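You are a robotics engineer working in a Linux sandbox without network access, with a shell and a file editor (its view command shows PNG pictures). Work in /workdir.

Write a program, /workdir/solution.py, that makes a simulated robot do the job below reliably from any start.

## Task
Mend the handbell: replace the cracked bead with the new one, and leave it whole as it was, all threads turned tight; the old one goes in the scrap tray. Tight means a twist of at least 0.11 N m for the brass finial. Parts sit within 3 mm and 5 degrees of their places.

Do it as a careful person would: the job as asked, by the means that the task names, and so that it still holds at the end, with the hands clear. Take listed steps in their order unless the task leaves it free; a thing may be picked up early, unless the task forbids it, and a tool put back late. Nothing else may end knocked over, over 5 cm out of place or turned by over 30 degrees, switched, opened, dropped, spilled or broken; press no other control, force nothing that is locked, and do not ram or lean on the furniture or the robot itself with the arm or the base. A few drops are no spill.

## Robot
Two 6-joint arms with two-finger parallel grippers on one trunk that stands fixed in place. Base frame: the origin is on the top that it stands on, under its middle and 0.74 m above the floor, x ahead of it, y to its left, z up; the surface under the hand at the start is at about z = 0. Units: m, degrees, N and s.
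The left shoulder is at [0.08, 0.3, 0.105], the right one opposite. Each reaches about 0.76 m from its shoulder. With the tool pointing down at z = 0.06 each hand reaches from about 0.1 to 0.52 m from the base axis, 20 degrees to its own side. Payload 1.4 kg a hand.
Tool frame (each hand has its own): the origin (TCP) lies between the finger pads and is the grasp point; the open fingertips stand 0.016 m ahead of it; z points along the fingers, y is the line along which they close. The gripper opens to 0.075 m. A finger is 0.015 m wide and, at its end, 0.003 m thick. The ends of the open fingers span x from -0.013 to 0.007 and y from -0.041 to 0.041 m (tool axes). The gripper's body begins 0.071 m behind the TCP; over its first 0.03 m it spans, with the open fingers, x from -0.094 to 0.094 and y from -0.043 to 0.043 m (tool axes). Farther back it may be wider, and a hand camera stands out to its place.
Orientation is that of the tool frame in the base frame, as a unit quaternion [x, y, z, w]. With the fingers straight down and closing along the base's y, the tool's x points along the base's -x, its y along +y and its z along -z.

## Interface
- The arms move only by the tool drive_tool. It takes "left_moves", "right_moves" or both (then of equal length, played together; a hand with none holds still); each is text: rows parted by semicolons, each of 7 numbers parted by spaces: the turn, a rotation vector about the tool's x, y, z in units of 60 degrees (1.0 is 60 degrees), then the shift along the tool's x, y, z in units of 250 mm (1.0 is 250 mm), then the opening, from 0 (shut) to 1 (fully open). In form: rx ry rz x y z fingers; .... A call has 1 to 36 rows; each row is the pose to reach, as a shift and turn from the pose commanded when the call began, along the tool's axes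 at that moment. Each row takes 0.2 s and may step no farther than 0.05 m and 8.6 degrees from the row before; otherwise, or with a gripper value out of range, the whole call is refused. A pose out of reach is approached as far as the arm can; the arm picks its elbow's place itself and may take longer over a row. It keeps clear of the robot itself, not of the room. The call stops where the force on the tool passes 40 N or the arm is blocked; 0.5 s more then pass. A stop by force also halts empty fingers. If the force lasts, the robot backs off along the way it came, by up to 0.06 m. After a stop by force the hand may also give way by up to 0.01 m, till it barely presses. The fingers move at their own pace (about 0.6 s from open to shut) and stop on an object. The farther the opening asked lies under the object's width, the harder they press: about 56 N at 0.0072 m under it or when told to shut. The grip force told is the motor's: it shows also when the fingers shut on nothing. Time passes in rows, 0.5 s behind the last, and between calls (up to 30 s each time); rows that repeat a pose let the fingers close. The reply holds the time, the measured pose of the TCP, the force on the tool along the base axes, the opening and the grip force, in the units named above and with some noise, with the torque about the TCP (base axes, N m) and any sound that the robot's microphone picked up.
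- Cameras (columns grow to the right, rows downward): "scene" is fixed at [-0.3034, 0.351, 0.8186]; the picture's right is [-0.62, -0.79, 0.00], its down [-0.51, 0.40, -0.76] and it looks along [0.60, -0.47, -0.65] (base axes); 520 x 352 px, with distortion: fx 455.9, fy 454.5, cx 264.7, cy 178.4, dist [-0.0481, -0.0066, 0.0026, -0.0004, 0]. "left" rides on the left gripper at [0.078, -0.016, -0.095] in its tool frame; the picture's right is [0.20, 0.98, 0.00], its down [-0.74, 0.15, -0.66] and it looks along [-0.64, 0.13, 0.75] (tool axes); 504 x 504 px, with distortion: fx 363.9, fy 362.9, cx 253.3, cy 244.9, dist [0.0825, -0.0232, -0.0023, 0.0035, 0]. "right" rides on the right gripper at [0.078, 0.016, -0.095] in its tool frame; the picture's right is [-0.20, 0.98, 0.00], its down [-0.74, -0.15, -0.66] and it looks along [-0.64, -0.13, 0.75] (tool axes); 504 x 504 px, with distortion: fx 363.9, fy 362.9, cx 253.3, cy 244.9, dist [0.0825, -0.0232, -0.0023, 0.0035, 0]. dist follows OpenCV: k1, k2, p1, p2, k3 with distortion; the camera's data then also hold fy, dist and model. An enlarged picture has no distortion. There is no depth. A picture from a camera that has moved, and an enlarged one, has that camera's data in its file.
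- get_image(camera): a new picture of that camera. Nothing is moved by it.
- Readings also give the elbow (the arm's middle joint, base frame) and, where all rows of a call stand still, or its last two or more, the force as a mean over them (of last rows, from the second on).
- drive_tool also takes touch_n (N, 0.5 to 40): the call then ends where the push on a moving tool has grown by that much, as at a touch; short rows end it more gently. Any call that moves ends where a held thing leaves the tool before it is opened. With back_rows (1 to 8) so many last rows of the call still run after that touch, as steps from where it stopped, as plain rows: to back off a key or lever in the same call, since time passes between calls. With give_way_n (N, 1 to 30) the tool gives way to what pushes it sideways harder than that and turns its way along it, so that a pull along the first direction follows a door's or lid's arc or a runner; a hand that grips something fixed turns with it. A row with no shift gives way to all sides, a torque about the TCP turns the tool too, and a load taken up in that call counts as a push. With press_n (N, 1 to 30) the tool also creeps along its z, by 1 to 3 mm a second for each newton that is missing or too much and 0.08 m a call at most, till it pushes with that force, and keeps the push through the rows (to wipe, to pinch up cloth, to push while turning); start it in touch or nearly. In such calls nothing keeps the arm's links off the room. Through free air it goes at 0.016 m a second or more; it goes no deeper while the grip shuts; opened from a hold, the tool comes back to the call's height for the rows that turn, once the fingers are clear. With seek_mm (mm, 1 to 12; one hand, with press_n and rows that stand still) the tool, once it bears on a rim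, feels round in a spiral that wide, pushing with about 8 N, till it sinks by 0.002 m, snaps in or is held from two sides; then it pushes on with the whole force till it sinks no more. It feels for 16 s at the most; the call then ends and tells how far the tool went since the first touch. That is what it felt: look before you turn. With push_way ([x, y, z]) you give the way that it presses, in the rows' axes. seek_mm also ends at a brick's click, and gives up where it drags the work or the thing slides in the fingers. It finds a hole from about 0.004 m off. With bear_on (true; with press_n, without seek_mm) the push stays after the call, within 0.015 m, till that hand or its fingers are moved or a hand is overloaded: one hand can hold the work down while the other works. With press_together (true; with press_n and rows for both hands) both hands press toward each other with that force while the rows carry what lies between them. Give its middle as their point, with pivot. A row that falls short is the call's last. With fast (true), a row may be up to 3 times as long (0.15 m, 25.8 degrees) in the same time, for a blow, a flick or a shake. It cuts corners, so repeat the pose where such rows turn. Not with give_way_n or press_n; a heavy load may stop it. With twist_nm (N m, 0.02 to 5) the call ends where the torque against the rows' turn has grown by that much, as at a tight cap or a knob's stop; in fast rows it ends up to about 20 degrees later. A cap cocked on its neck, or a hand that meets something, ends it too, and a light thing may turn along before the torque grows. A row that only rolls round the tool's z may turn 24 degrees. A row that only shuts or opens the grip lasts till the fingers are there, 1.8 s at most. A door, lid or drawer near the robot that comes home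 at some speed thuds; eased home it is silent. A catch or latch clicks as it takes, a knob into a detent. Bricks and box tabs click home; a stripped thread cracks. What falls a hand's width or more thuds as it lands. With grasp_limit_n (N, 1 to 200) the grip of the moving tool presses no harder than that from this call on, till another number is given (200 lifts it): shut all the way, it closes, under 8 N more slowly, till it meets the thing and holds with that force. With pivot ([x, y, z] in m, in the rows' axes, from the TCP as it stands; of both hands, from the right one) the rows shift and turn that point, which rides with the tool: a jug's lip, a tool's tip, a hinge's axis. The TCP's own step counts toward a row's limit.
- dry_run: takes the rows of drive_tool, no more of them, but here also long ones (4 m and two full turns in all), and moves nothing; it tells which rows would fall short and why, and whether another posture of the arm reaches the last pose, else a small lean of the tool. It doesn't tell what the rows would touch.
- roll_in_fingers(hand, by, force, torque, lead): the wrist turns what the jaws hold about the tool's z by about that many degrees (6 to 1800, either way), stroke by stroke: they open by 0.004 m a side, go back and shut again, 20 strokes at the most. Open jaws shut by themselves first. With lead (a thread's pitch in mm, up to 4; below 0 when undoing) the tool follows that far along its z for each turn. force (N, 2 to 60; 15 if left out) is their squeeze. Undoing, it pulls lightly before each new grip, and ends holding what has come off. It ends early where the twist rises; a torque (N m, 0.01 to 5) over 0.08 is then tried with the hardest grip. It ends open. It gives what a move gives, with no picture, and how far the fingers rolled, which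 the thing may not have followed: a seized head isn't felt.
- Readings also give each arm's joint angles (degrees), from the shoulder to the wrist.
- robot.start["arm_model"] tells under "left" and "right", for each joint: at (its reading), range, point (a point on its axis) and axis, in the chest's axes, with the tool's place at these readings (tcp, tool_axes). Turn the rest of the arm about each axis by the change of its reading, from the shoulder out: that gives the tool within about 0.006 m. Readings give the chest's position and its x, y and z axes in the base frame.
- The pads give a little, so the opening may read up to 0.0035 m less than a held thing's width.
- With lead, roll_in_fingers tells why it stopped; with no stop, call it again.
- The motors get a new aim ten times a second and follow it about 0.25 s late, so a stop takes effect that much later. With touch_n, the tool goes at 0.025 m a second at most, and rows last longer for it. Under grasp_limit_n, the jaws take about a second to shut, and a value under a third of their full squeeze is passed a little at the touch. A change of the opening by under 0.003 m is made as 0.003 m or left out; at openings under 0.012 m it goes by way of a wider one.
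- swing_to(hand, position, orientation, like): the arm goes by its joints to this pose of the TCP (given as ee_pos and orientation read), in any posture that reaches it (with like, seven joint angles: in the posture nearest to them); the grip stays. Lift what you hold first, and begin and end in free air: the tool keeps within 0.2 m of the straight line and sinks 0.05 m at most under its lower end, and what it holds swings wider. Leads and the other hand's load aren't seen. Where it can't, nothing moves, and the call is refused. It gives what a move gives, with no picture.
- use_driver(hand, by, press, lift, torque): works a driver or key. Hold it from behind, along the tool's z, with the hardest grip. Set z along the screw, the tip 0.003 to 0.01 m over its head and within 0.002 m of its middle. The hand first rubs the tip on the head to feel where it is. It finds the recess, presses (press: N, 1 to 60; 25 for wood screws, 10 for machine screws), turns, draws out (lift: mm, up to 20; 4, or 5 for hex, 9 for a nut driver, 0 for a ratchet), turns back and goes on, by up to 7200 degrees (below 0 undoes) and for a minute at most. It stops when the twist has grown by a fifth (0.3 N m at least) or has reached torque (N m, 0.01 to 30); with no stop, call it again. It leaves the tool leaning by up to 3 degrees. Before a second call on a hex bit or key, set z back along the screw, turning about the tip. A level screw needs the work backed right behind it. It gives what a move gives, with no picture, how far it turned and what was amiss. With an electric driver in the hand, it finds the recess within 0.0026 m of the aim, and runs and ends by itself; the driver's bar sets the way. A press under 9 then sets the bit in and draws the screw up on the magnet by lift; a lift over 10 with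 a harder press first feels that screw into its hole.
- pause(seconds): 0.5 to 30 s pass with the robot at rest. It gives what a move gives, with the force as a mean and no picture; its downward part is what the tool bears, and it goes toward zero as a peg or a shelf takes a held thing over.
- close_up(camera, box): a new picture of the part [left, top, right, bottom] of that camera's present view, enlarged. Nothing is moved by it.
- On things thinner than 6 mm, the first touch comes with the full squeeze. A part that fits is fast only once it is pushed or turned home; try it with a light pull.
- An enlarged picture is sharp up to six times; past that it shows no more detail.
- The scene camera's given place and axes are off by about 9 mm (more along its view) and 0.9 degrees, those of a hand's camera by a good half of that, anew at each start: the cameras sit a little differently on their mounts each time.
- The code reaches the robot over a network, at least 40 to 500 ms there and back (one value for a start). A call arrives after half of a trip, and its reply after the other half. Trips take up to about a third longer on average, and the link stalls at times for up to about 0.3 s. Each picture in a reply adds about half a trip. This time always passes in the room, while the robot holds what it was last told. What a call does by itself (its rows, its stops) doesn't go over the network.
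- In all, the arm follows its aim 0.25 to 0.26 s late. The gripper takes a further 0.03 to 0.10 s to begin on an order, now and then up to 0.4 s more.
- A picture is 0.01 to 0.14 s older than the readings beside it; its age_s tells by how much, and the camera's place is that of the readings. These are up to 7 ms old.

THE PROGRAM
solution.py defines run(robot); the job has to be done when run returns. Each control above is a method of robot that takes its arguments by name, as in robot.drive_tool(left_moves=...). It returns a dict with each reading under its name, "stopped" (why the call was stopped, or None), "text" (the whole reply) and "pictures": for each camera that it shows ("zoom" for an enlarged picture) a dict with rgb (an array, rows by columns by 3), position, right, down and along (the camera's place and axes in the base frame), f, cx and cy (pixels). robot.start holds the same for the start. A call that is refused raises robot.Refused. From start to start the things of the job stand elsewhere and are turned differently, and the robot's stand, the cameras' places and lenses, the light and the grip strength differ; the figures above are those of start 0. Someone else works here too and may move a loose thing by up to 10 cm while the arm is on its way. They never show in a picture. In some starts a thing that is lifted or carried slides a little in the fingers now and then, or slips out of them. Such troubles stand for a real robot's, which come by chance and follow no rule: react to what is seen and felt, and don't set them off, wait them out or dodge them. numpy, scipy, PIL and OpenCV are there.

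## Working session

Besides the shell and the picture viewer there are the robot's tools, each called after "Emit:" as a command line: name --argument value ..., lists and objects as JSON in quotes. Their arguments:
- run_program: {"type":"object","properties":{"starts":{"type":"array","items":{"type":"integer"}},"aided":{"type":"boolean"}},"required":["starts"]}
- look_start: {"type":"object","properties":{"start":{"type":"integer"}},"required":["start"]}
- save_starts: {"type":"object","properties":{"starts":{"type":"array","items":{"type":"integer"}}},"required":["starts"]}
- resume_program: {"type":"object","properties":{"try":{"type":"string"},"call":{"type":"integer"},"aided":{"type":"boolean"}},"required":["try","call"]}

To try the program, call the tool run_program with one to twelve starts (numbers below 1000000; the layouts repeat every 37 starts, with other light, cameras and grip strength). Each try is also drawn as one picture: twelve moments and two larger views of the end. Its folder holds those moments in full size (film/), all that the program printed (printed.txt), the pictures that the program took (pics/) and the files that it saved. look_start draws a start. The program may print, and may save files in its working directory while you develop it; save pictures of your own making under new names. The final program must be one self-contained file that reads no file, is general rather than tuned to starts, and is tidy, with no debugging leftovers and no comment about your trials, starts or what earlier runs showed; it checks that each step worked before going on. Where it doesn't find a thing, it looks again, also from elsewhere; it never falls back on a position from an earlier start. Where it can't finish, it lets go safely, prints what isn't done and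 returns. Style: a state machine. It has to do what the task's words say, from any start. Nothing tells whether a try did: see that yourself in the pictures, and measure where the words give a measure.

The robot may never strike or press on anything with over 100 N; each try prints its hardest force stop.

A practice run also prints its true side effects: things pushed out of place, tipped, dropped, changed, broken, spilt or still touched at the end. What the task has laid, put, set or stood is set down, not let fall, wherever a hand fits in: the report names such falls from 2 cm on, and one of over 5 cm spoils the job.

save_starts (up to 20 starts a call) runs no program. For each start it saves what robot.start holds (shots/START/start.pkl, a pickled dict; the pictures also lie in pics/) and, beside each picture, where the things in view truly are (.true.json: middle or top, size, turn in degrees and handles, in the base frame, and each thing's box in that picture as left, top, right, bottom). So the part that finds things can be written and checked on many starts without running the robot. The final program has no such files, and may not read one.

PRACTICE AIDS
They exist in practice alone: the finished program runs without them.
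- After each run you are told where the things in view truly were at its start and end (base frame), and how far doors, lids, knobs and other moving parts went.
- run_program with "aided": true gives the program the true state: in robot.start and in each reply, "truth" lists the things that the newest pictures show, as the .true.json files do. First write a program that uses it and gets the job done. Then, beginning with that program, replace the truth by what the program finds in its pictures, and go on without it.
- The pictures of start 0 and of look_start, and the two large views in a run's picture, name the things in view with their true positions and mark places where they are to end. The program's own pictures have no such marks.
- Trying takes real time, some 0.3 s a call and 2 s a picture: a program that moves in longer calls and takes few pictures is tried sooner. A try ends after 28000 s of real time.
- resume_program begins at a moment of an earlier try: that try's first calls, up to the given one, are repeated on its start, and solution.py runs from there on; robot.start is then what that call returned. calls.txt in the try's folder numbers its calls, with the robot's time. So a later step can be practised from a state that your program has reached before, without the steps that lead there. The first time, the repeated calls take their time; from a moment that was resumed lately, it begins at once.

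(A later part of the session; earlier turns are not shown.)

```bash
cd /workdir && cat src/c_arm.py src/d_room.py
```

```text
# ---------------------------------------------------------------- the arms

class Trouble(Exception):
    """A step did not work."""


FULL_OPENING = 0.075
FRICTION_LAG = np.array([0.07, 0.1, 0.1, 0.43, 0.42, 0.45]) * DEG
FINGER_POINT = np.array([0.006, 0.0012, 0.0155])
GIVE = 0.3 * MM  # per newton
PRESS = 14  # N

# What the readings miss: six joint offsets, three sags per N m, the camera's shift and its turn.
USUAL_ERRORS = np.r_[np.zeros(6), np.array([0.1, 0.3, 0.6]) * DEG, np.zeros(6)]
ERROR_RANGE = np.r_[np.array([1.2, 1.5, 2, 3, 2, 3, 0.15, 0.25, 0.5]) * DEG, [7 * MM] * 3, [0.45 * DEG] * 3]


def between(start, end, step, angle):
    """Poses along the straight way from one pose to another, without the first."""
    spin = turn_vector(end[1] @ start[1].T)
    count = int(np.ceil(max(norm(end[0] - start[0]) / step, norm(spin) / angle, 1)))
    return [(start[0] + (end[0] - start[0]) * k, turn(spin * k) @ start[1]) for k in np.arange(1, count + 1) / count]


class Arm:
    """One arm with its camera. It learns from pictures what its readings miss, and takes true poses."""

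    def __init__(self, robot, hand):
        self.robot, self.hand = robot, hand
        self.chain = Chain(robot.start, hand)
        self.base, self.side = self.chain.base, 1 if hand == "left" else -1
        self.errors = USUAL_ERRORS.copy()
        self.fingertips, self.sightings = [], []
        self.read(robot.start)
        picture = robot.start["pictures"][hand]
        position, axes = camera_pose(picture)
        p, R = self.reading
        self.mount = R.T @ (position - p), R.T @ axes
        self.cast = colour_cast(picture)
        self.lens = View(picture, self.cast)
        self.aim, self.aim_known = self.reading, False
        self.opening = FULL_OPENING

    # Readings and true poses

    def read(self, reply):
        def value(name):
            return np.array(reply[f"{self.hand}_{name}"])

        self.reading = value("ee_pos"), Rotation.from_quat(value("orientation")).as_matrix()
        self.joints = self.chain.inverse(*self.reading, np.radians(value("joint angles"))[Chain.JOINTS])[0]
        self.width, self.force, self.torque = float(value("grip_width")), value("ft_force"), value("wrist_torque")

    def offsets(self, q):
        return self.errors[:6] + np.r_[0, self.errors[6:9] * self.chain.weight_torques(q)[1:4], 0, 0]

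    @property
    def true_joints(self):
        return self.joints + self.offsets(self.joints)

    @property
    def pose(self):
        return self.chain.forward(self.true_joints)[:2]

    def camera(self, joints):
        p, R = self.chain.forward(joints + self.offsets(joints))[:2]
        return p + R @ (self.mount[0] + self.errors[9:12]), R @ turn(self.errors[12:]) @ self.mount[1]

    def solve(self, p, R, q=None, margin=2 * DEG):
        """The true joint angles for a pose, or None if it is out of reach."""
        if q is None:
            q = self.chain.home.copy()
            q[0] = bearing(p - self.base)
        q, met = self.chain.inverse(p, R, q)
        read = q - self.errors[:6]
        return q if met and (read > self.chain.limits[:, 0] + margin).all() and (read < self.chain.limits[:, 1] - margin).all() else None

    def reaches(self, poses):
        q = None
        for pose in poses:
            q = self.solve(*pose, q, 0.5 * DEG)
            if q is None:
                return False
        return True

    # Moving

    def step_to(self, p, R, q):
        """The true joint angles for a pose near q. The wrist's joints stick, so they are spared tiny turns."""
        wanted = self.chain.inverse(p, R, q)[0]
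        wanted[3:] = np.where(np.abs(wanted - q)[3:] < 0.3 * DEG, q[3:], wanted[3:])
        at, _, points, axes = self.chain.forward(wanted)
        wanted[:3] += np.linalg.lstsq(np.cross(axes, at - points)[:3].T, p - at, rcond=0.05)[0]
        return wanted

    def rows(self, poses, openings):
        """The rows that lead through true poses, the pose that the last aims at and the true pose to come of it."""
        q, rows = self.true_joints, []
        lag = np.clip(self.chain.inverse(*self.aim, self.joints)[0] - self.joints, -FRICTION_LAG, FRICTION_LAG)
        for (p, R), opening in zip(poses, openings):
            wanted = self.step_to(p, R, q)
            lag, q = np.clip(lag + 6 * (wanted - q), -FRICTION_LAG, FRICTION_LAG), wanted
            aim = self.chain.forward(q - self.offsets(q - self.offsets(q)) + lag)[:2]
            numbers = [*turn_vector(self.aim[1].T @ aim[1]) / (60 * DEG), *self.aim[1].T @ (aim[0] - self.aim[0]) / 0.25,
                       min(opening / FULL_OPENING, 1)]
            rows.append(" ".join(f"{number:.5f}" for number in numbers))
        return ";".join(rows), aim, self.chain.forward(q)[:2]

    def can_follow(self, poses):
        if not self.reaches(poses):
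            return False
        poses = poses[::-1][::len(poses) // 36 + 1][::-1]
        rows = self.rows(poses, [max(self.opening, self.width)] * len(poses))[0]
        return "every row is in reach" in self.robot.dry_run(**{self.hand + "_moves": rows})

    def drive(self, poses, opening=None, **options):
        """Leads the tool through poses; returns why it stopped early, or None, and the pose that it should have."""
        openings = np.broadcast_to(self.opening if opening is None else opening, len(poses))
        for first in range(0, len(poses), 36):
            part = slice(first, first + 36)
            rows, aim, planned = self.rows(poses[part], openings[part])
            reply = self.robot.drive_tool(**{self.hand + "_moves": rows}, **options)
            self.read(reply)
            self.aim, self.opening = aim, openings[part][-1]
            if reply["stopped"] or "out of reach" in reply["text"]:
                self.aim, self.aim_known = self.reading, False
                break
        return reply["stopped"], planned

    def follow(self, poses, opening=None, free=True):
        """Follows poses to their end; returns how far the tool ends from the last. Free: nothing is touched."""
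        stopped, (p, R) = self.drive(poses + poses[-1:], opening)
        if stopped:
            raise Trouble(f"the {self.hand} arm was stopped ({stopped})")
        at, axes = self.pose
        if norm(at - p) > (0.007 if free and self.aim_known else 0.02):
            self.aim, self.aim_known = self.reading, False
            raise Trouble(f"the {self.hand} arm fell short")
        if free:
            trust = 0.35 if self.aim_known else 1.0
            self.aim = self.aim[0] + trust * (at - p), turn(trust * turn_vector(axes @ R.T)) @ self.aim[1]
            self.aim_known = True
        return at - poses[-1][0]

    def go(self, p, R, opening=None, step=0.02, free=True):
        return self.follow(between(self.pose, (p, R), step, 6 * DEG), opening, free)

    def rise(self, height, opening=None, step=0.015):
        p, R = self.pose
        return self.go(p + height * UP, R, opening, step)

    def settle(self, p, R, within, step=0.02):
        """Goes to a pose in free air and corrects until it is that close."""
        for _ in range(3):
            if norm(flat(self.go(p, R, step=step))) < within:
                break

    def press_and_turn(self, centre, angle, next_step):
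        """Presses down and turns the tool about the upright through a centre; returns the turn made and the twists felt.

        From the twists so far, next_step tells how far to go on. It ends early if the hand slides down or strays.
        """
        (p, R), done, twists = self.pose, 0.0, []
        while (end := min(done + next_step(twists), abs(angle))) > done:
            angles = np.r_[[] if done else [0, 0], np.linspace(done, end, int((end - done) / (7.1 * DEG)) + 2)] * np.sign(angle)
            stopped, planned = self.drive([(centre + turn(k * UP) @ (p - centre), turn(k * UP) @ R) for k in angles],
                                          press_n=PRESS, push_way=(-UP @ self.aim[1]).tolist())
            astray = self.pose[0] - planned[0]
            if stopped or norm(flat(astray)) > 0.012 or astray[2] < -0.006:
                break
            done, twists = end, twists + [-np.sign(angle) * self.torque[2]]
        if not stopped:
            self.aim, self.aim_known = (flat(self.aim[0]) + (self.reading[0][2] - GIVE * PRESS) * UP, self.aim[1]), False
        return turn_vector(self.pose[1] @ R.T)[2], twists

    def fingers(self, opening, rows=3, **options):
        """Moves the fingers alone."""
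        self.opening = opening
        row = f"0 0 0 0 0 0 {min(opening / FULL_OPENING, 1):.4f}"
        self.read(self.robot.drive_tool(**{self.hand + "_moves": ";".join([row] * rows)}, **options))

    # Looking

    def look(self, points=None):
        """A picture from the hand, enlarged to the points if any are given."""
        if points is None:
            picture = self.robot.get_image(camera=self.hand)["pictures"][self.hand]
        else:
            self.lens.pos, self.lens.R = self.camera(self.joints)
            picture = self.robot.close_up(camera=self.hand, box=self.lens.frame(points))["pictures"]["zoom"]
        view = View(picture, self.cast)
        view.joints, (view.pos, view.R) = self.joints, self.camera(self.joints)
        return view

    # Learning

    def note_fingertips(self, view):
        """Keeps the directions in which a picture shows the points of the open fingers."""
        p, R = self.pose
        points = [FINGER_POINT * [1, side, 1] + [0, side * self.width / 2, 0] for side in (-1, 1)]
        pixels = [find_fingertip(view, p + R @ point, R[:, 1]) for point in points]
        if all(pixel is not None for pixel in pixels):
            rays = view.ray(np.array(pixels)) @ R
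            lengths, miss = np.linalg.lstsq(np.c_[-rays[0], rays[1]], points[1] - points[0], rcond=None)[:2]
            if miss[0] < (1.5 * MM) ** 2:
                self.fingertips.append((points, (np.array(pixels) - view.centre) / view.f))

    def note_standing(self, sighting, moved):
        """Keeps a sighting of a thing that stands on the table; those with the same stand saw it in the same place."""
        view, stand = sighting.view, self.sightings[-1][-1] + moved if self.sightings else 0
        covariance = sighting.covariance + spread(view.pos, sighting.foot, 0.6 * MM, 0.15 * DEG)
        self.sightings.append((view.joints, view.R.T @ (sighting.foot - view.pos), view.R.T @ sighting.axis,
                               np.linalg.inv(np.linalg.cholesky(covariance)), stand))

    def fingertip_misses(self, errors):
        points, slopes = (np.median(column, axis=0) for column in zip(*self.fingertips))
        d = (points - self.mount[0] - errors[9:12]) @ turn(errors[12:]) @ self.mount[1]
        return (d[:, :2] - slopes * d[:, 2:]).ravel() / (0.15 * MM)

    def learn(self, rounds=3):
        """Fits the errors so that what was noted is always seen upright on the table; returns its last place."""
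        stands = sorted({sighting[-1] for sighting in self.sightings})
        places, size = {}, len(self.errors)
        for _ in range(rounds):
            blocks = [np.c_[np.diag(1 / ERROR_RANGE), np.zeros((size, 2 * len(stands))), (self.errors - USUAL_ERRORS) / ERROR_RANGE]]
            if self.fingertips:
                misses = self.fingertip_misses(self.errors)
                J = np.array([(self.fingertip_misses(self.errors + 1e-6 * e) - misses) / 1e-6 for e in np.eye(size)]).T
                blocks.append(np.c_[J, np.zeros((4, 2 * len(stands))), misses])
            for joints, foot, axis, whiten, stand in self.sightings:
                position, axes = self.camera(joints)
                foot, axis = position + axes @ foot, axes @ axis
                _, R, points, hinges = self.chain.forward(joints + self.offsets(joints))
                by_joint = np.c_[np.cross(hinges, foot - points), np.cross(hinges, axis)[:, :2]]
                J = np.zeros((size + 2 * len(stands), 5))
                J[:6], J[6:9] = by_joint, by_joint[1:4] * self.chain.weight_torques(joints)[1:4, None]
                J[9:12, :3], J[12:15] = R.T, np.c_[np.cross(R.T, foot - position), np.cross(R.T, axis)[:, :2]]
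                J[size + 2 * stands.index(stand):][:2, :2] = -np.eye(2)
                block = whiten @ np.c_[J.T, np.r_[foot - places.setdefault(stand, flat(foot)), axis[:2]]]
                blocks.append(block / (1 + (norm(block[:, -1]) / 6) ** 2) ** 0.25)
            system = np.vstack(blocks)
            change = -np.linalg.lstsq(system[:, :-1], system[:, -1], rcond=None)[0]
            self.errors = self.errors + change[:size]
            for stand, shift in zip(stands, change[size:].reshape(-1, 2)):
                places[stand] = places[stand] + flat(shift)
        return places[stands[-1]] if stands else None


# ---------------------------------------------------------------- the room

PITCH = 20 * DEG
TRAVEL_HEIGHT = 0.215
HOVER = 0.035
ROOM_ENOUGH = 12 * MM
FINGER_ROOM = 0.059  # how far behind the tool's origin the space between the fingers is free
LEAFLET_FOOT, LEAFLET_HEIGHT, LEAFLET_LEAN = 0.33, 0.27, 20 * DEG


def finger_section(z):
    """The back edge and the thickness of a finger at a place along the tool."""
    return np.interp(-z, [-0.016, 0.035, 0.063], [-0.005, -0.045, -0.094]), np.interp(-z, [-0.016, 0.07], [0.004, 0.025])


def hull(width):
    """Spheres (x, y, z, radius) in the tool's frame that cover the gripper."""
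    spheres = []
    for z in np.arange(0.014, -0.07, -0.007):
        back, thickness = finger_section(z)
        for x in np.linspace(back + thickness / 2, 0.006 - thickness / 2, 2 + int(-back / 0.012)):
            spheres += [(x, side * (width + thickness) / 2, z, thickness / 2) for side in (-1, 1)]
    spheres += [(x, y, -0.083, 0.012) for x in np.linspace(-0.084, -0.002, 7) for y in np.linspace(-0.033, 0.033, 6)]
    spheres += [(x, y, -0.107, 0.02) for x in np.linspace(0.015, 0.083, 4) for y in (-0.017, 0.017)]
    spheres += [(-0.044, 0, z, 0.036) for z in (-0.11, -0.14, -0.17, -0.2)] + [(-0.105, 0, -0.16, 0.036)]
    return np.array(spheres)


def clearance(poses, spheres, columns, farthest):
    """For each pose, the gap between the spheres and upright columns (x, y, radius, top) or the leaflet.

    The leaflet stands ahead of the work, behind the farthest thing that is to be reached.
    """
    points = np.array([p + spheres[:, :3] @ R.T for p, R in poses])
    behind = (max(LEAFLET_FOOT, farthest + 0.045) - points[..., 0]) * np.cos(LEAFLET_LEAN) + points[..., 2] * np.sin(LEAFLET_LEAN)
    gaps = np.maximum(behind, points[..., 2] - LEAFLET_HEIGHT)
    for x, y, radius, top in columns:
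        aside, above = np.hypot(points[..., 0] - x, points[..., 1] - y) - radius, points[..., 2] - top
        gaps = np.minimum(gaps, np.where((aside > 0) & (above > 0), np.hypot(aside, above), np.maximum(aside, above)))
    return (gaps - spheres[:, 3]).min(1)


def off_table(pose, spheres):
    """Whether all of the gripper but the fingers' ends is well above the table."""
    behind = spheres[spheres[:, 2] < -0.015]
    return (pose[0][2] + behind[:, :3] @ pose[1][2] - behind[:, 3]).min() > 0.008


def on_bench(point):
    """Whether a point lies on the bench's free part, off the robot's feet."""
    feet = np.array([(0, 0), (0.05, 0.3), (0.05, -0.3)])
    return 0.03 < point[0] < 0.55 and abs(point[1]) < 0.55 and np.linalg.norm(feet - point[:2], axis=1).min() > 0.085


def facing(arm, point, yaw=0.0, pitch=PITCH):
    """The attitude that leans away from the arm's base toward a point."""
    return attitude(bearing(point - arm.base) + yaw, pitch)


def post(arm, azimuth, radius=0.19):
    """A pose above everything on the table."""
    return arm.base + radius * heading(azimuth) + TRAVEL_HEIGHT * UP, attitude(azimuth, PITCH)


def swing(arm, start, end):
    """Poses from one pose to another that come no nearer to the arm's base than those two."""
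    least = min(norm(flat(p) - arm.base) for p, _ in (start, end))
    return [(p + max(least / norm(flat(p) - arm.base) - 1, 0) * (flat(p) - arm.base), R)
            for p, R in between(start, end, 0.025, 6 * DEG)]


def climb(arm, pose, level, aside):
    """The stops on the way from a pose up to a level, where the tool takes its usual attitude if it must.

    Aside: from a pose near the arm's base, the tool first moves outward.
    """
    p, R = pose
    out = flat(p) - arm.base
    if aside and norm(out) < 0.2 and p[2] < 0.1:
        return [pose] + climb(arm, (arm.base + 0.21 * unit(out) + 0.09 * UP, facing(arm, p)), level, False)
    top = flat(p) + max(p[2], level) * UP
    if arm.solve(top, R) is not None:
        return [pose, (top, R)]
    middle = flat(p) + max(p[2], 0.13) * UP, R
    return [pose, middle, post(arm, bearing(p - arm.base), np.clip(norm(flat(p) - arm.base), 0.17, 0.36))]


def routes(arm, goal):
    """Ways to a goal that the joints allow, from the lowest to the highest."""
    start = arm.pose
    for aside in (False, True):
        for level in (0.0, 0.09, 0.14, TRAVEL_HEIGHT):
            stops = climb(arm, start, level, aside) + climb(arm, goal, level, aside)[::-1]
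            poses = [pose for a, b in zip(stops, stops[1:]) if norm(a[0] - b[0]) + norm(a[1] - b[1]) > 1e-6
                     for pose in swing(arm, a, b)] + [goal]
            if arm.reaches(poses):
                yield poses


def finger_mask(view, arm):
    """Where the fingers are in a picture of their hand."""
    p, R = arm.pose
    mask = np.zeros(view.grey.shape, "u1")
    for side in (-1, 1):
        corners = []
        for z in (0.017, -0.04):
            back, thickness = finger_section(z)
            corners += [(x, side * (arm.width / 2 + y), z) for x in (back, 0.007) for y in (0, thickness)]
        pixels = np.clip(view.pixel(p + np.array(corners) @ R.T), -9000, 9000)
        cv2.fillConvexPoly(mask, cv2.convexHull(pixels.astype("i4")), 1)
    return mask
```

```bash
cd /workdir && sed -n 1,420p src/e_job.py
```

```text
# ---------------------------------------------------------------- the job

THREAD_PITCH, THREAD_TURNS = 0.8 * MM, 6
GRIP_FORCE, FULL_GRIP = 25, 200

# In N m beyond the twist that is felt while the finial runs free: it begins to bear, it is tight, it is well tight.
BEARING, TIGHT, WELL_TIGHT = 0.05, 0.135, 0.19
TURNING_PITCH = 10 * DEG  # puts the wrist right above the finial, so that a press does not tip the bell
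PLAY = 0.014  # by how much the open fingers are wider than a part
OVER_ROD = TIP + 0.015
MOST_STEPS, MOST_TROUBLES, MOST_IN_A_ROW, MOST_STROKES = 200, 40, 10, 45

# Yaw and pitch in degrees, and how far back from the bell and how high the tool stands, in mm.
CALIBRATION_VIEWS = [(0, 15, 60, 210), (45, 15, 50, 210), (70, 15, 110, 110), (75, 10, 30, 200), (25, 28, 100, 235),
                     (-25, 5, 60, 170), (-70, 15, 110, 110), (-75, 10, 30, 200), (-45, 15, 50, 210), (0, 20, 20, 200)]


class Part:
    """A loose part. It is gripped by its middle, some way ahead of the tool's origin.

    On the table, its place is where its foot would be if it were turned upright about its middle.
    """

    def __init__(self, name, outline, colour, ahead, pitch=PITCH):
        self.name, self.outline, self.colour, self.ahead, self.pitch = name, outline, colour, ahead * MM, pitch
        self.height, self.width = outline[-1, 1], 2 * outline[:, 0].max()
        self.place, self.axis, self.last_seen, self.false_leads = None, UP, None, []
        self.misses, self.aim_off = 0, 0.0

    @property
    def lying(self):
        return self.axis[2] < 1

    def shape(self, height=0.0):
        return self.outline + [0, height], self.colour

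    def grasp(self, foot, R):
        return foot + self.height / 2 * UP - self.ahead * R[:, 2], R

    def axis_in_hand(self, R, axis):
        """An axis in the tool's frame. A bead has no top, so its end that is nearer to the wrist counts as such."""
        return -R.T @ axis if symmetric(self.outline) and axis @ R @ attitude(0, PITCH)[2] < 0 else R.T @ axis

    def settle(self, sighting):
        """Takes its place and axis from a sighting on the table."""
        self.place = self.last_seen = sighting.foot + self.height / 2 * (sighting.axis - UP)
        upward = abs(sighting.axis[2]) if symmetric(self.outline) else sighting.axis[2]
        self.axis = UP if upward > np.cos(28 * DEG) else sighting.axis


def upright_pitch(axis):
    """The pitch of the tool that sets an axis in its frame upright."""
    return np.arctan2(-axis[0], -axis[2])


def box(foot, radius, low, high):
    return foot + np.array([(x, y, z) for x in (-radius, radius) for y in (-radius, radius) for z in (low, high)])


def prior(across_table, height):
    return np.diag([across_table, across_table, height]) ** 2


# How far a guess may be off, as a covariance of its place and a spread of its tilt.
ANYHOW, ON_TABLE = (prior(0.03, 0.03), 5 * DEG), (prior(0.03, 0.7 * MM), 0.15 * DEG)
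JUST_SEEN, IN_HAND = (prior(2 * MM, 0.7 * MM), 0.15 * DEG), (prior(0.7 * MM, 1.5 * MM), 1.5 * DEG)


class Job:
    """The state machine. Each state does one step and returns the next state, or None to have it chosen."""

    def __init__(self, robot):
        self.robot = robot
        self.arms = [Arm(robot, "right"), Arm(robot, "left")]
        self.cast = colour_cast(robot.start["pictures"]["scene"])
        self.overview = View(robot.start["pictures"]["scene"], self.cast)
        self.cracked, self.new = Part("cracked bead", BALL, "purple", 11), Part("new bead", BALL, "purple", 10)
        self.finial = Part("finial", KNOB, "gold", 7, TURNING_PITCH)
        upper = [Part("lower silver bead", FLUTED, "silver", 13.3), Part("green bead", BARREL, "green", 7),
                 Part("orange bead", FACETED, "orange", 11), Part("upper silver bead", FLUTED, "silver", 13.3), self.finial]
        self.stack, self.wanted = [self.cracked] + upper, [self.new] + upper
        self.bell = self.tray = self.held = self.grip = self.lost = None
        self.rise, self.free_twists = 0.0, [0.09]
        self.surveyed = self.scrapped = self.regrip = self.tight = self.done = False
        self.troubles, self.in_a_row = 0, 0

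    # What is where

    def seat(self, count=None):
        """The height at which a part sits on so many others."""
        return SHOULDER + sum(part.height for part in self.stack[:count])

    def top_foot(self):
        return self.bell + (self.seat(-1) + self.rise) * UP

    def bell_shapes(self):
        return [(BODY, "gold"), (ROD, "gold")] + [part.shape(self.seat(k) + self.rise * (part is self.finial))
                                                  for k, part in enumerate(self.stack)]

    def on_table(self, without=None):
        return [part for part in self.wanted + [self.cracked] if part.place is not None and part is not without]

    def columns(self, without=None):
        """What stands on the table, as upright columns (x, y, radius, top)."""
        columns = [(*part.place[:2], 0.014, 0.027) if part.lying else (*part.place[:2], part.width / 2, part.height)
                   for part in self.on_table(without)]
        if self.bell is not None:
            columns += [(*self.bell[:2], np.interp(z, BODY[1:-1, 1], BODY[1:-1, 0]), z + 0.004) for z in np.arange(0, 0.06, 0.004)]
            columns += [(*self.bell[:2], 0.003, TIP), (*self.bell[:2], 0.0135, self.seat() + self.rise)]
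        if self.tray is not None and without is not self.cracked:
            columns.append((*self.tray[:2], *TRAY[-2]))
        return columns

    def known_things(self, view, without):
        """Where a picture shows the fingers and the things whose places are known."""
        mask = view.silhouette(self.bell_shapes(), self.bell, UP)
        for part in self.on_table(without):
            mask |= view.silhouette([part.shape()], part.place + part.height / 2 * (UP - part.axis), part.axis)
        if self.tray is not None and without is not self.cracked:
            mask |= view.silhouette([(TRAY * [0.75, 1], "red")], self.tray, UP)
        if view.joints is not None:
            mask |= finger_mask(view, self.arm)
        margin = int(0.003 * view.f / norm(self.bell - view.pos)) + 1
        return cv2.dilate(mask, np.ones((2 * margin + 1,) * 2, "u1"))

    def held_mask(self, view):
        return view.silhouette([self.held.shape()], *self.held_pose())

    def carrying(self, foot, R):
        """The pose, turned about like R, that stands the held part upright with its foot at a point."""
        for _ in range(4):
            R = turn(np.cross(R @ self.grip[1], UP)) @ R
        return foot - R @ self.grip[0], R

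    def setting(self, spot, R):
        """The pose in which the held part, turned with R, rests on a spot."""
        foot, axis = self.grip
        return spot + resting_height(self.held.outline, R @ axis) * UP - R @ (foot + self.held.height / 2 * axis), R

    def held_pose(self):
        p, R = self.arm.pose
        return p + R @ self.grip[0], R @ self.grip[1]

    def hold(self, part, middle, axis):
        p, R = self.arm.pose
        axis = part.axis_in_hand(R, axis)
        self.held, self.grip = part, (R.T @ (middle - p) - part.height / 2 * axis, axis)

    def hand_spheres(self, width):
        if self.held is None:
            return hull(width)
        return np.vstack([hull(width), [*self.grip[0] + self.held.height / 2 * self.grip[1], self.held.width / 2]])

    # Moving

    def travel(self, p, R, opening=None):
        """Takes the lowest way to a pose that leaves room round the hand and what it holds."""
        arm, ways = self.arm, []
        spheres = self.hand_spheres(arm.width if opening is None else opening)
        if opening is not None and arm.width > opening + 0.005:
            arm.fingers(opening)
        for poses in routes(arm, (p, R)):
            gaps = clearance([arm.pose] + poses, spheres, self.columns(), max(p[0], arm.pose[0][0]))
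            ways.append((min(gaps.min() + MM - min(ROOM_ENOUGH, gaps[0], max(gaps[-1], 0)), 0), poses))
        for lack, poses in sorted(ways, key=lambda way: -way[0]):
            if lack > -ROOM_ENOUGH * 0.6 and arm.can_follow(poses):
                return arm.follow(poses, opening)
        raise Trouble(f"the {arm.hand} arm finds no free way")

    def has_room(self, poses, goal, without=None):
        """Whether the hand can take poses near a goal and keeps clear of all things there."""
        gaps = clearance(poses, hull(self.arm.width), self.columns(without), goal[0] + 0.02)
        return gaps.min() > ROOM_ENOUGH and self.arm.can_follow(poses)

    def attitude_for(self, point, suits, pitches=(20,)):
        """The plainest attitude toward a point that suits, or None."""
        attitudes = (facing(self.arm, point, yaw * DEG, pitch * DEG) for pitch in pitches for yaw in (0, -25, 25, -50, 50, -75, 75))
        return next(filter(suits, attitudes), None)

    def rest(self):
        self.travel(*post(self.arm, self.arm.side * 30 * DEG, 0.29))

    def stand_off(self, point):
        """Goes to where the hand's camera looks at a point from above all things."""
        arm, out = self.arm, flat(point) - self.arm.base
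        radius = np.clip(norm(out) - 0.1, 0.15, min(0.34, 0.29 / max(unit(out)[0], 0.1)))
        poses = [post(arm, bearing(out), radius + more) for more in np.arange(0, 0.05, 0.005)]
        self.travel(*next((pose for pose in poses if arm.reaches([pose])), poses[-1]))

    # Looking

    def scene(self, points=None):
        """A picture from the fixed camera, enlarged to the points if any are given."""
        if points is None:
            view = View(self.robot.get_image(camera="scene")["pictures"]["scene"], self.cast)
        else:
            view = View(self.robot.close_up(camera="scene", box=self.overview.frame(points))["pictures"]["zoom"], self.cast)
        view.pos = self.overview.pos
        return view

    def surveys(self, near=None):
        """Pictures of the table from one place after another, beginning round a point if one is given."""
        if near is not None:
            self.rest()
            yield self.scene(box(flat(near), 0.085, 0, 0))
            self.stand_off(near)
            yield self.arm.look()
        self.rest()
        yield self.scene()
        for azimuth in (10, 45, 80, -25):
            self.travel(*post(self.arm, -self.arm.side * azimuth * DEG, 0.16))
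            yield self.arm.look()
            yield self.scene()

    def search_bell(self, place, extent, trust=ON_TABLE):
        """A sighting of the bell within some way of a place, or None."""
        shapes = self.bell_shapes()
        view = self.arm.look(box(flat(place), extent + 0.015, 0, shapes[-1][0][-1, 1]))
        fingers = finger_mask(view, self.arm)
        sightings = (fit(view, shapes, foot, UP, *trust, 6 * MM, fingers) for foot in candidates(view, shapes, place, extent, fingers))
        return next((sighting for sighting in sightings if sighting and sighting.share > 0.55), None)

    def search_part(self, part, place, extent):
        """A sighting of a part on the table within some way of a place, or None."""
        view = self.arm.look(box(flat(place), extent + 0.02, 0, part.height))
        sightings = (fit_part(view, part.shape(), foot + part.height / 2 * UP, UP, ON_TABLE, 5 * MM, finger_mask(view, self.arm), True)
                     for foot in candidates(view, [part.shape()], place, extent, self.known_things(view, part))[:3])
        return next(filter(None, sightings), None)

    def sight_bell(self, trust=ON_TABLE, reach=4 * MM):
        foot = self.bell
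        view = self.arm.look(np.vstack([box(foot, 0.04, 0, 0.02), box(foot, 0.016, TIP, max(self.seat(), TIP) + 0.01)]))
        sighting = fit(view, self.bell_shapes(), foot, UP, *trust, reach, finger_mask(view, self.arm))
        return sighting if sighting and sighting.share > 0.5 and sighting.matched > 30 else None

    def see_bell(self):
        """Brings the bell's place up to date."""
        before = self.bell = flat(self.bell)
        sighting = self.sight_bell() or self.search_bell(before, 0.12)
        self.bell = sighting and sighting.foot
        if sighting is None or norm(self.bell - before) > 0.012:
            raise Trouble("the bell is not where it was")

    def see_part(self, part, trust=ON_TABLE):
        """Brings up to date where and how a part rests on the table."""
        before = flat(part.place)
        view = self.arm.look(box(before, 0.022, 0, part.height))
        middle = before + resting_height(part.outline, part.axis) * UP
        sighting = (fit_part(view, part.shape(), middle, part.axis, (trust[0], 5 * DEG if part.lying else trust[1]), 4 * MM,
                             finger_mask(view, self.arm), True) or self.search_part(part, before, 0.035))
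        if sighting is None:
            part.place, part.axis = None, UP
            part.false_leads.append(before)
            raise Trouble(f"the {part.name} is not where it was")
        part.settle(sighting)

    def see_held(self):
        """Brings up to date how the held part sits in the fingers."""
        part, (foot, axis) = self.held, self.held_pose()
        if not self.holding():
            raise Trouble(f"the {part.name} is not in the fingers")
        middle = foot + part.height / 2 * axis
        view = self.arm.look(box(middle, 0.016, -0.016, 0.014))
        sighting = fit_part(view, part.shape(), middle, axis, IN_HAND, 5 * MM, finger_mask(view, self.arm), False)
        if sighting:
            self.hold(part, sighting.foot + part.height / 2 * sighting.axis, sighting.axis)

    def holding(self):
        return self.held is not None and self.arm.opening == 0 and self.arm.width > 0.6 * min(self.held.width, self.held.height)

    def sight_on_rod(self, part, view, count):
        """A sighting of a part that sits on so many others, or None."""
        foot = self.bell + (self.seat(count) + self.rise * (part is self.finial)) * UP
        sighting = fit(view, [part.shape()], foot, UP, prior(0.5 * MM, 3 * MM if part is self.finial else MM), 0.5 * DEG,
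                       5 * MM if part is self.finial else 2 * MM, finger_mask(view, self.arm))
        return sighting if sighting and sighting.share > 0.55 else None

    def rod_views(self, low, high):
        """Enlarged pictures of the rod between two heights, from one side after another."""
        for yaw in (0, 40, -40):
            R = facing(self.arm, self.bell, yaw * DEG)
            pose = self.bell + 0.205 * UP + 0.04 * unit(flat(R[:, 0])), R
            if self.has_room([pose], self.bell):
                self.travel(*pose)
                self.see_bell()
                yield self.arm.look(box(self.bell, 0.018, low - 0.005, high + 0.005))

    def see_tray(self):
        """Brings the tray's place up to date from close by; returns whether a purple bead lies in it."""
        def pose(R):
            return self.tray + 0.095 * UP + 0.06 * unit(flat(R[:, 0])), R

        R = self.attitude_for(self.tray, lambda R: self.has_room([pose(R)], self.tray), (20, 30, 10))
        if R is not None:
            self.travel(*pose(R))
            seen, filled = find_tray(self.arm.look())
            if seen is not None:
                self.tray = seen
                return filled
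        return self.search_tray()

    def search_tray(self):
        for view in self.surveys():
            lead, filled = find_tray(view)
            if lead is not None:
                self.stand_off(lead)
                seen, filled_too = find_tray(self.arm.look())
                self.tray = lead if seen is None else seen
                return filled or filled_too
        raise Trouble("the tray is nowhere to be seen")

    def find_part(self, part):
        """Looks for a part on the table, first round where it was last."""
        near = self.bell if part.last_seen is None else part.last_seen
        for count, view in enumerate(self.surveys(part.last_seen)):
            extent = 0.115 if count < 2 and part.last_seen is not None else 0.36
            leads = candidates(view, [part.shape()], near, extent, self.known_things(view, part))
            for lead in sorted(leads, key=lambda lead: norm(lead - near)):
                if any(norm(lead - other) < 0.015 for other in part.false_leads) or not on_bench(lead):
                    continue
                if norm(lead - self.arm.base) < 0.21:
                    part.place, part.axis = lead, UP
                    return
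                self.stand_off(lead)
                sighting = self.search_part(part, lead, 0.03)
                if sighting:
                    return part.settle(sighting)
        part.false_leads = []
        raise Trouble(f"the {part.name} is nowhere to be seen")

    # Steps that several states share

    def close_on(self, part, locate, R):
        """Centres the open fingers on a part, whose foot locate looks for, and grips it."""
        arm = self.arm
        for _ in range(3):
            foot = locate()
            p, R = part.grasp(foot, R)
            miss = arm.pose[0] - p
            if norm(miss) > 0.012:
                raise Trouble(f"the {part.name} is not between the fingers")
            if norm(flat(miss)) < 1.2 * MM and abs(miss[2]) < 1.5 * MM or norm(arm.go(p, R, free=False)) < MM:
                break
        arm.fingers(0.0, grasp_limit_n=FULL_GRIP if part is self.finial else GRIP_FORCE)
        sizes = [part.width, part.height] if part.lying else [part.width]
        if not min(sizes) - 3.5 * MM < arm.width < max(sizes) + 3.5 * MM:
            arm.fingers(part.width + PLAY)
            raise Trouble(f"the fingers missed the {part.name}")
        (p, R), middle = arm.pose, foot + part.height / 2 * UP
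        self.hold(part, middle - (middle - p) @ R[:, 1] * R[:, 1], part.axis)
        part.place, part.axis, part.false_leads, self.regrip = None, UP, [], False

    def locate_top(self):
        self.see_bell()
        return self.top_foot()

    def way_up(self, height):
        """Poses that lead straight up. Where the joints do not allow that, the tool turns to its usual attitude."""
        p, R = self.arm.pose
        ways = [between((p, R), (p + height * UP, end), 0.012, 6 * DEG) for end in (R, facing(self.arm, p))]
        return ways[0] if self.arm.can_follow(ways[0]) else ways[1]

    def let_go(self, lift):
        poses = [self.arm.pose] * 5 + self.way_up(lift)
        opening, self.lost, self.held = self.held.width + PLAY, self.held, None
        self.arm.follow(poses, [0.0] + [opening] * len(poses))
        self.lost = None

    def turning_pose(self, foot, yaw):
        return self.finial.grasp(foot, facing(self.arm, self.bell, yaw, TURNING_PITCH))

    def stroke_range(self):
        """The yaws between which the hand can turn the finial."""
        ends = [next((yaw for yaw in way * np.arange(80, -31, -10) * DEG
                      if self.arm.can_follow([self.turning_pose(self.bell + (TIP + MM) * UP, yaw + way * 4 * DEG)])), 0.0)
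                for way in (-1, 1)]
        if ends[1] - ends[0] < 30 * DEG:
            raise Trouble("the finial is out of reach")
        return ends

    def grip_finial(self, yaw):
        """Brings the open fingers round the finial at a yaw and grips it."""
        arm, opening = self.arm, self.finial.width + 0.02
        if norm(arm.pose[0] - self.finial.grasp(self.top_foot(), arm.pose[1])[0]) > 0.015:
            self.travel(*self.finial.grasp(self.top_foot() + 0.04 * UP, facing(arm, self.bell)), opening)
            arm.go(*self.turning_pose(self.locate_top(), 0))
        begin = turn_vector(arm.pose[1] @ self.turning_pose(self.bell, 0)[1].T)[2]
        poses = [self.turning_pose(self.top_foot(), k) for k in np.linspace(begin, yaw, 2 + int(abs(yaw - begin) / (7 * DEG)))]
        poses = [arm.pose] * 3 + between(arm.pose, poses[0], 0.01, 6 * DEG) + poses[1:]
        self.held = None
        arm.follow(poses, [arm.opening] + [opening] * len(poses))
        self.close_on(self.finial, self.locate_top, poses[-1][1])

    def screw(self, angle, feel=False):
        """Turns the held finial; with feel, step by step until it is tight. Returns whether it is."""
        free = np.median(self.free_twists)

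        def tight(twists):
            last = np.r_[np.zeros(5), twists][-5:] - free
            return last[-2:].min() > WELL_TIGHT or last.min() > TIGHT

        def next_step(twists):
            if not feel:
                return np.inf
            return 0 if tight(twists) else 5 * DEG if twists and twists[-1] > free + BEARING else 12 * DEG

        turned, twists = self.arm.press_and_turn(self.held_pose()[0], angle, next_step)
        self.rise = np.clip(self.rise + turned / (2 * np.pi) * THREAD_PITCH, 0, THREAD_TURNS * THREAD_PITCH)
        if angle < 0 and self.rise > 0.3 * THREAD_PITCH and not tight(twists):
            self.free_twists += twists
        return tight(twists)

    def comes_off(self):
        """Lifts the finial and sees whether the beads stay behind; if not, it sets the bell down again."""
        arm, (p, R), lift = self.arm, self.arm.pose, 0.014
        arm.go(p + lift * UP, R, step=0.004, free=False)
        foot = self.held_pose()[0] - (self.seat(-1) + self.rise + lift / 2) * UP
```

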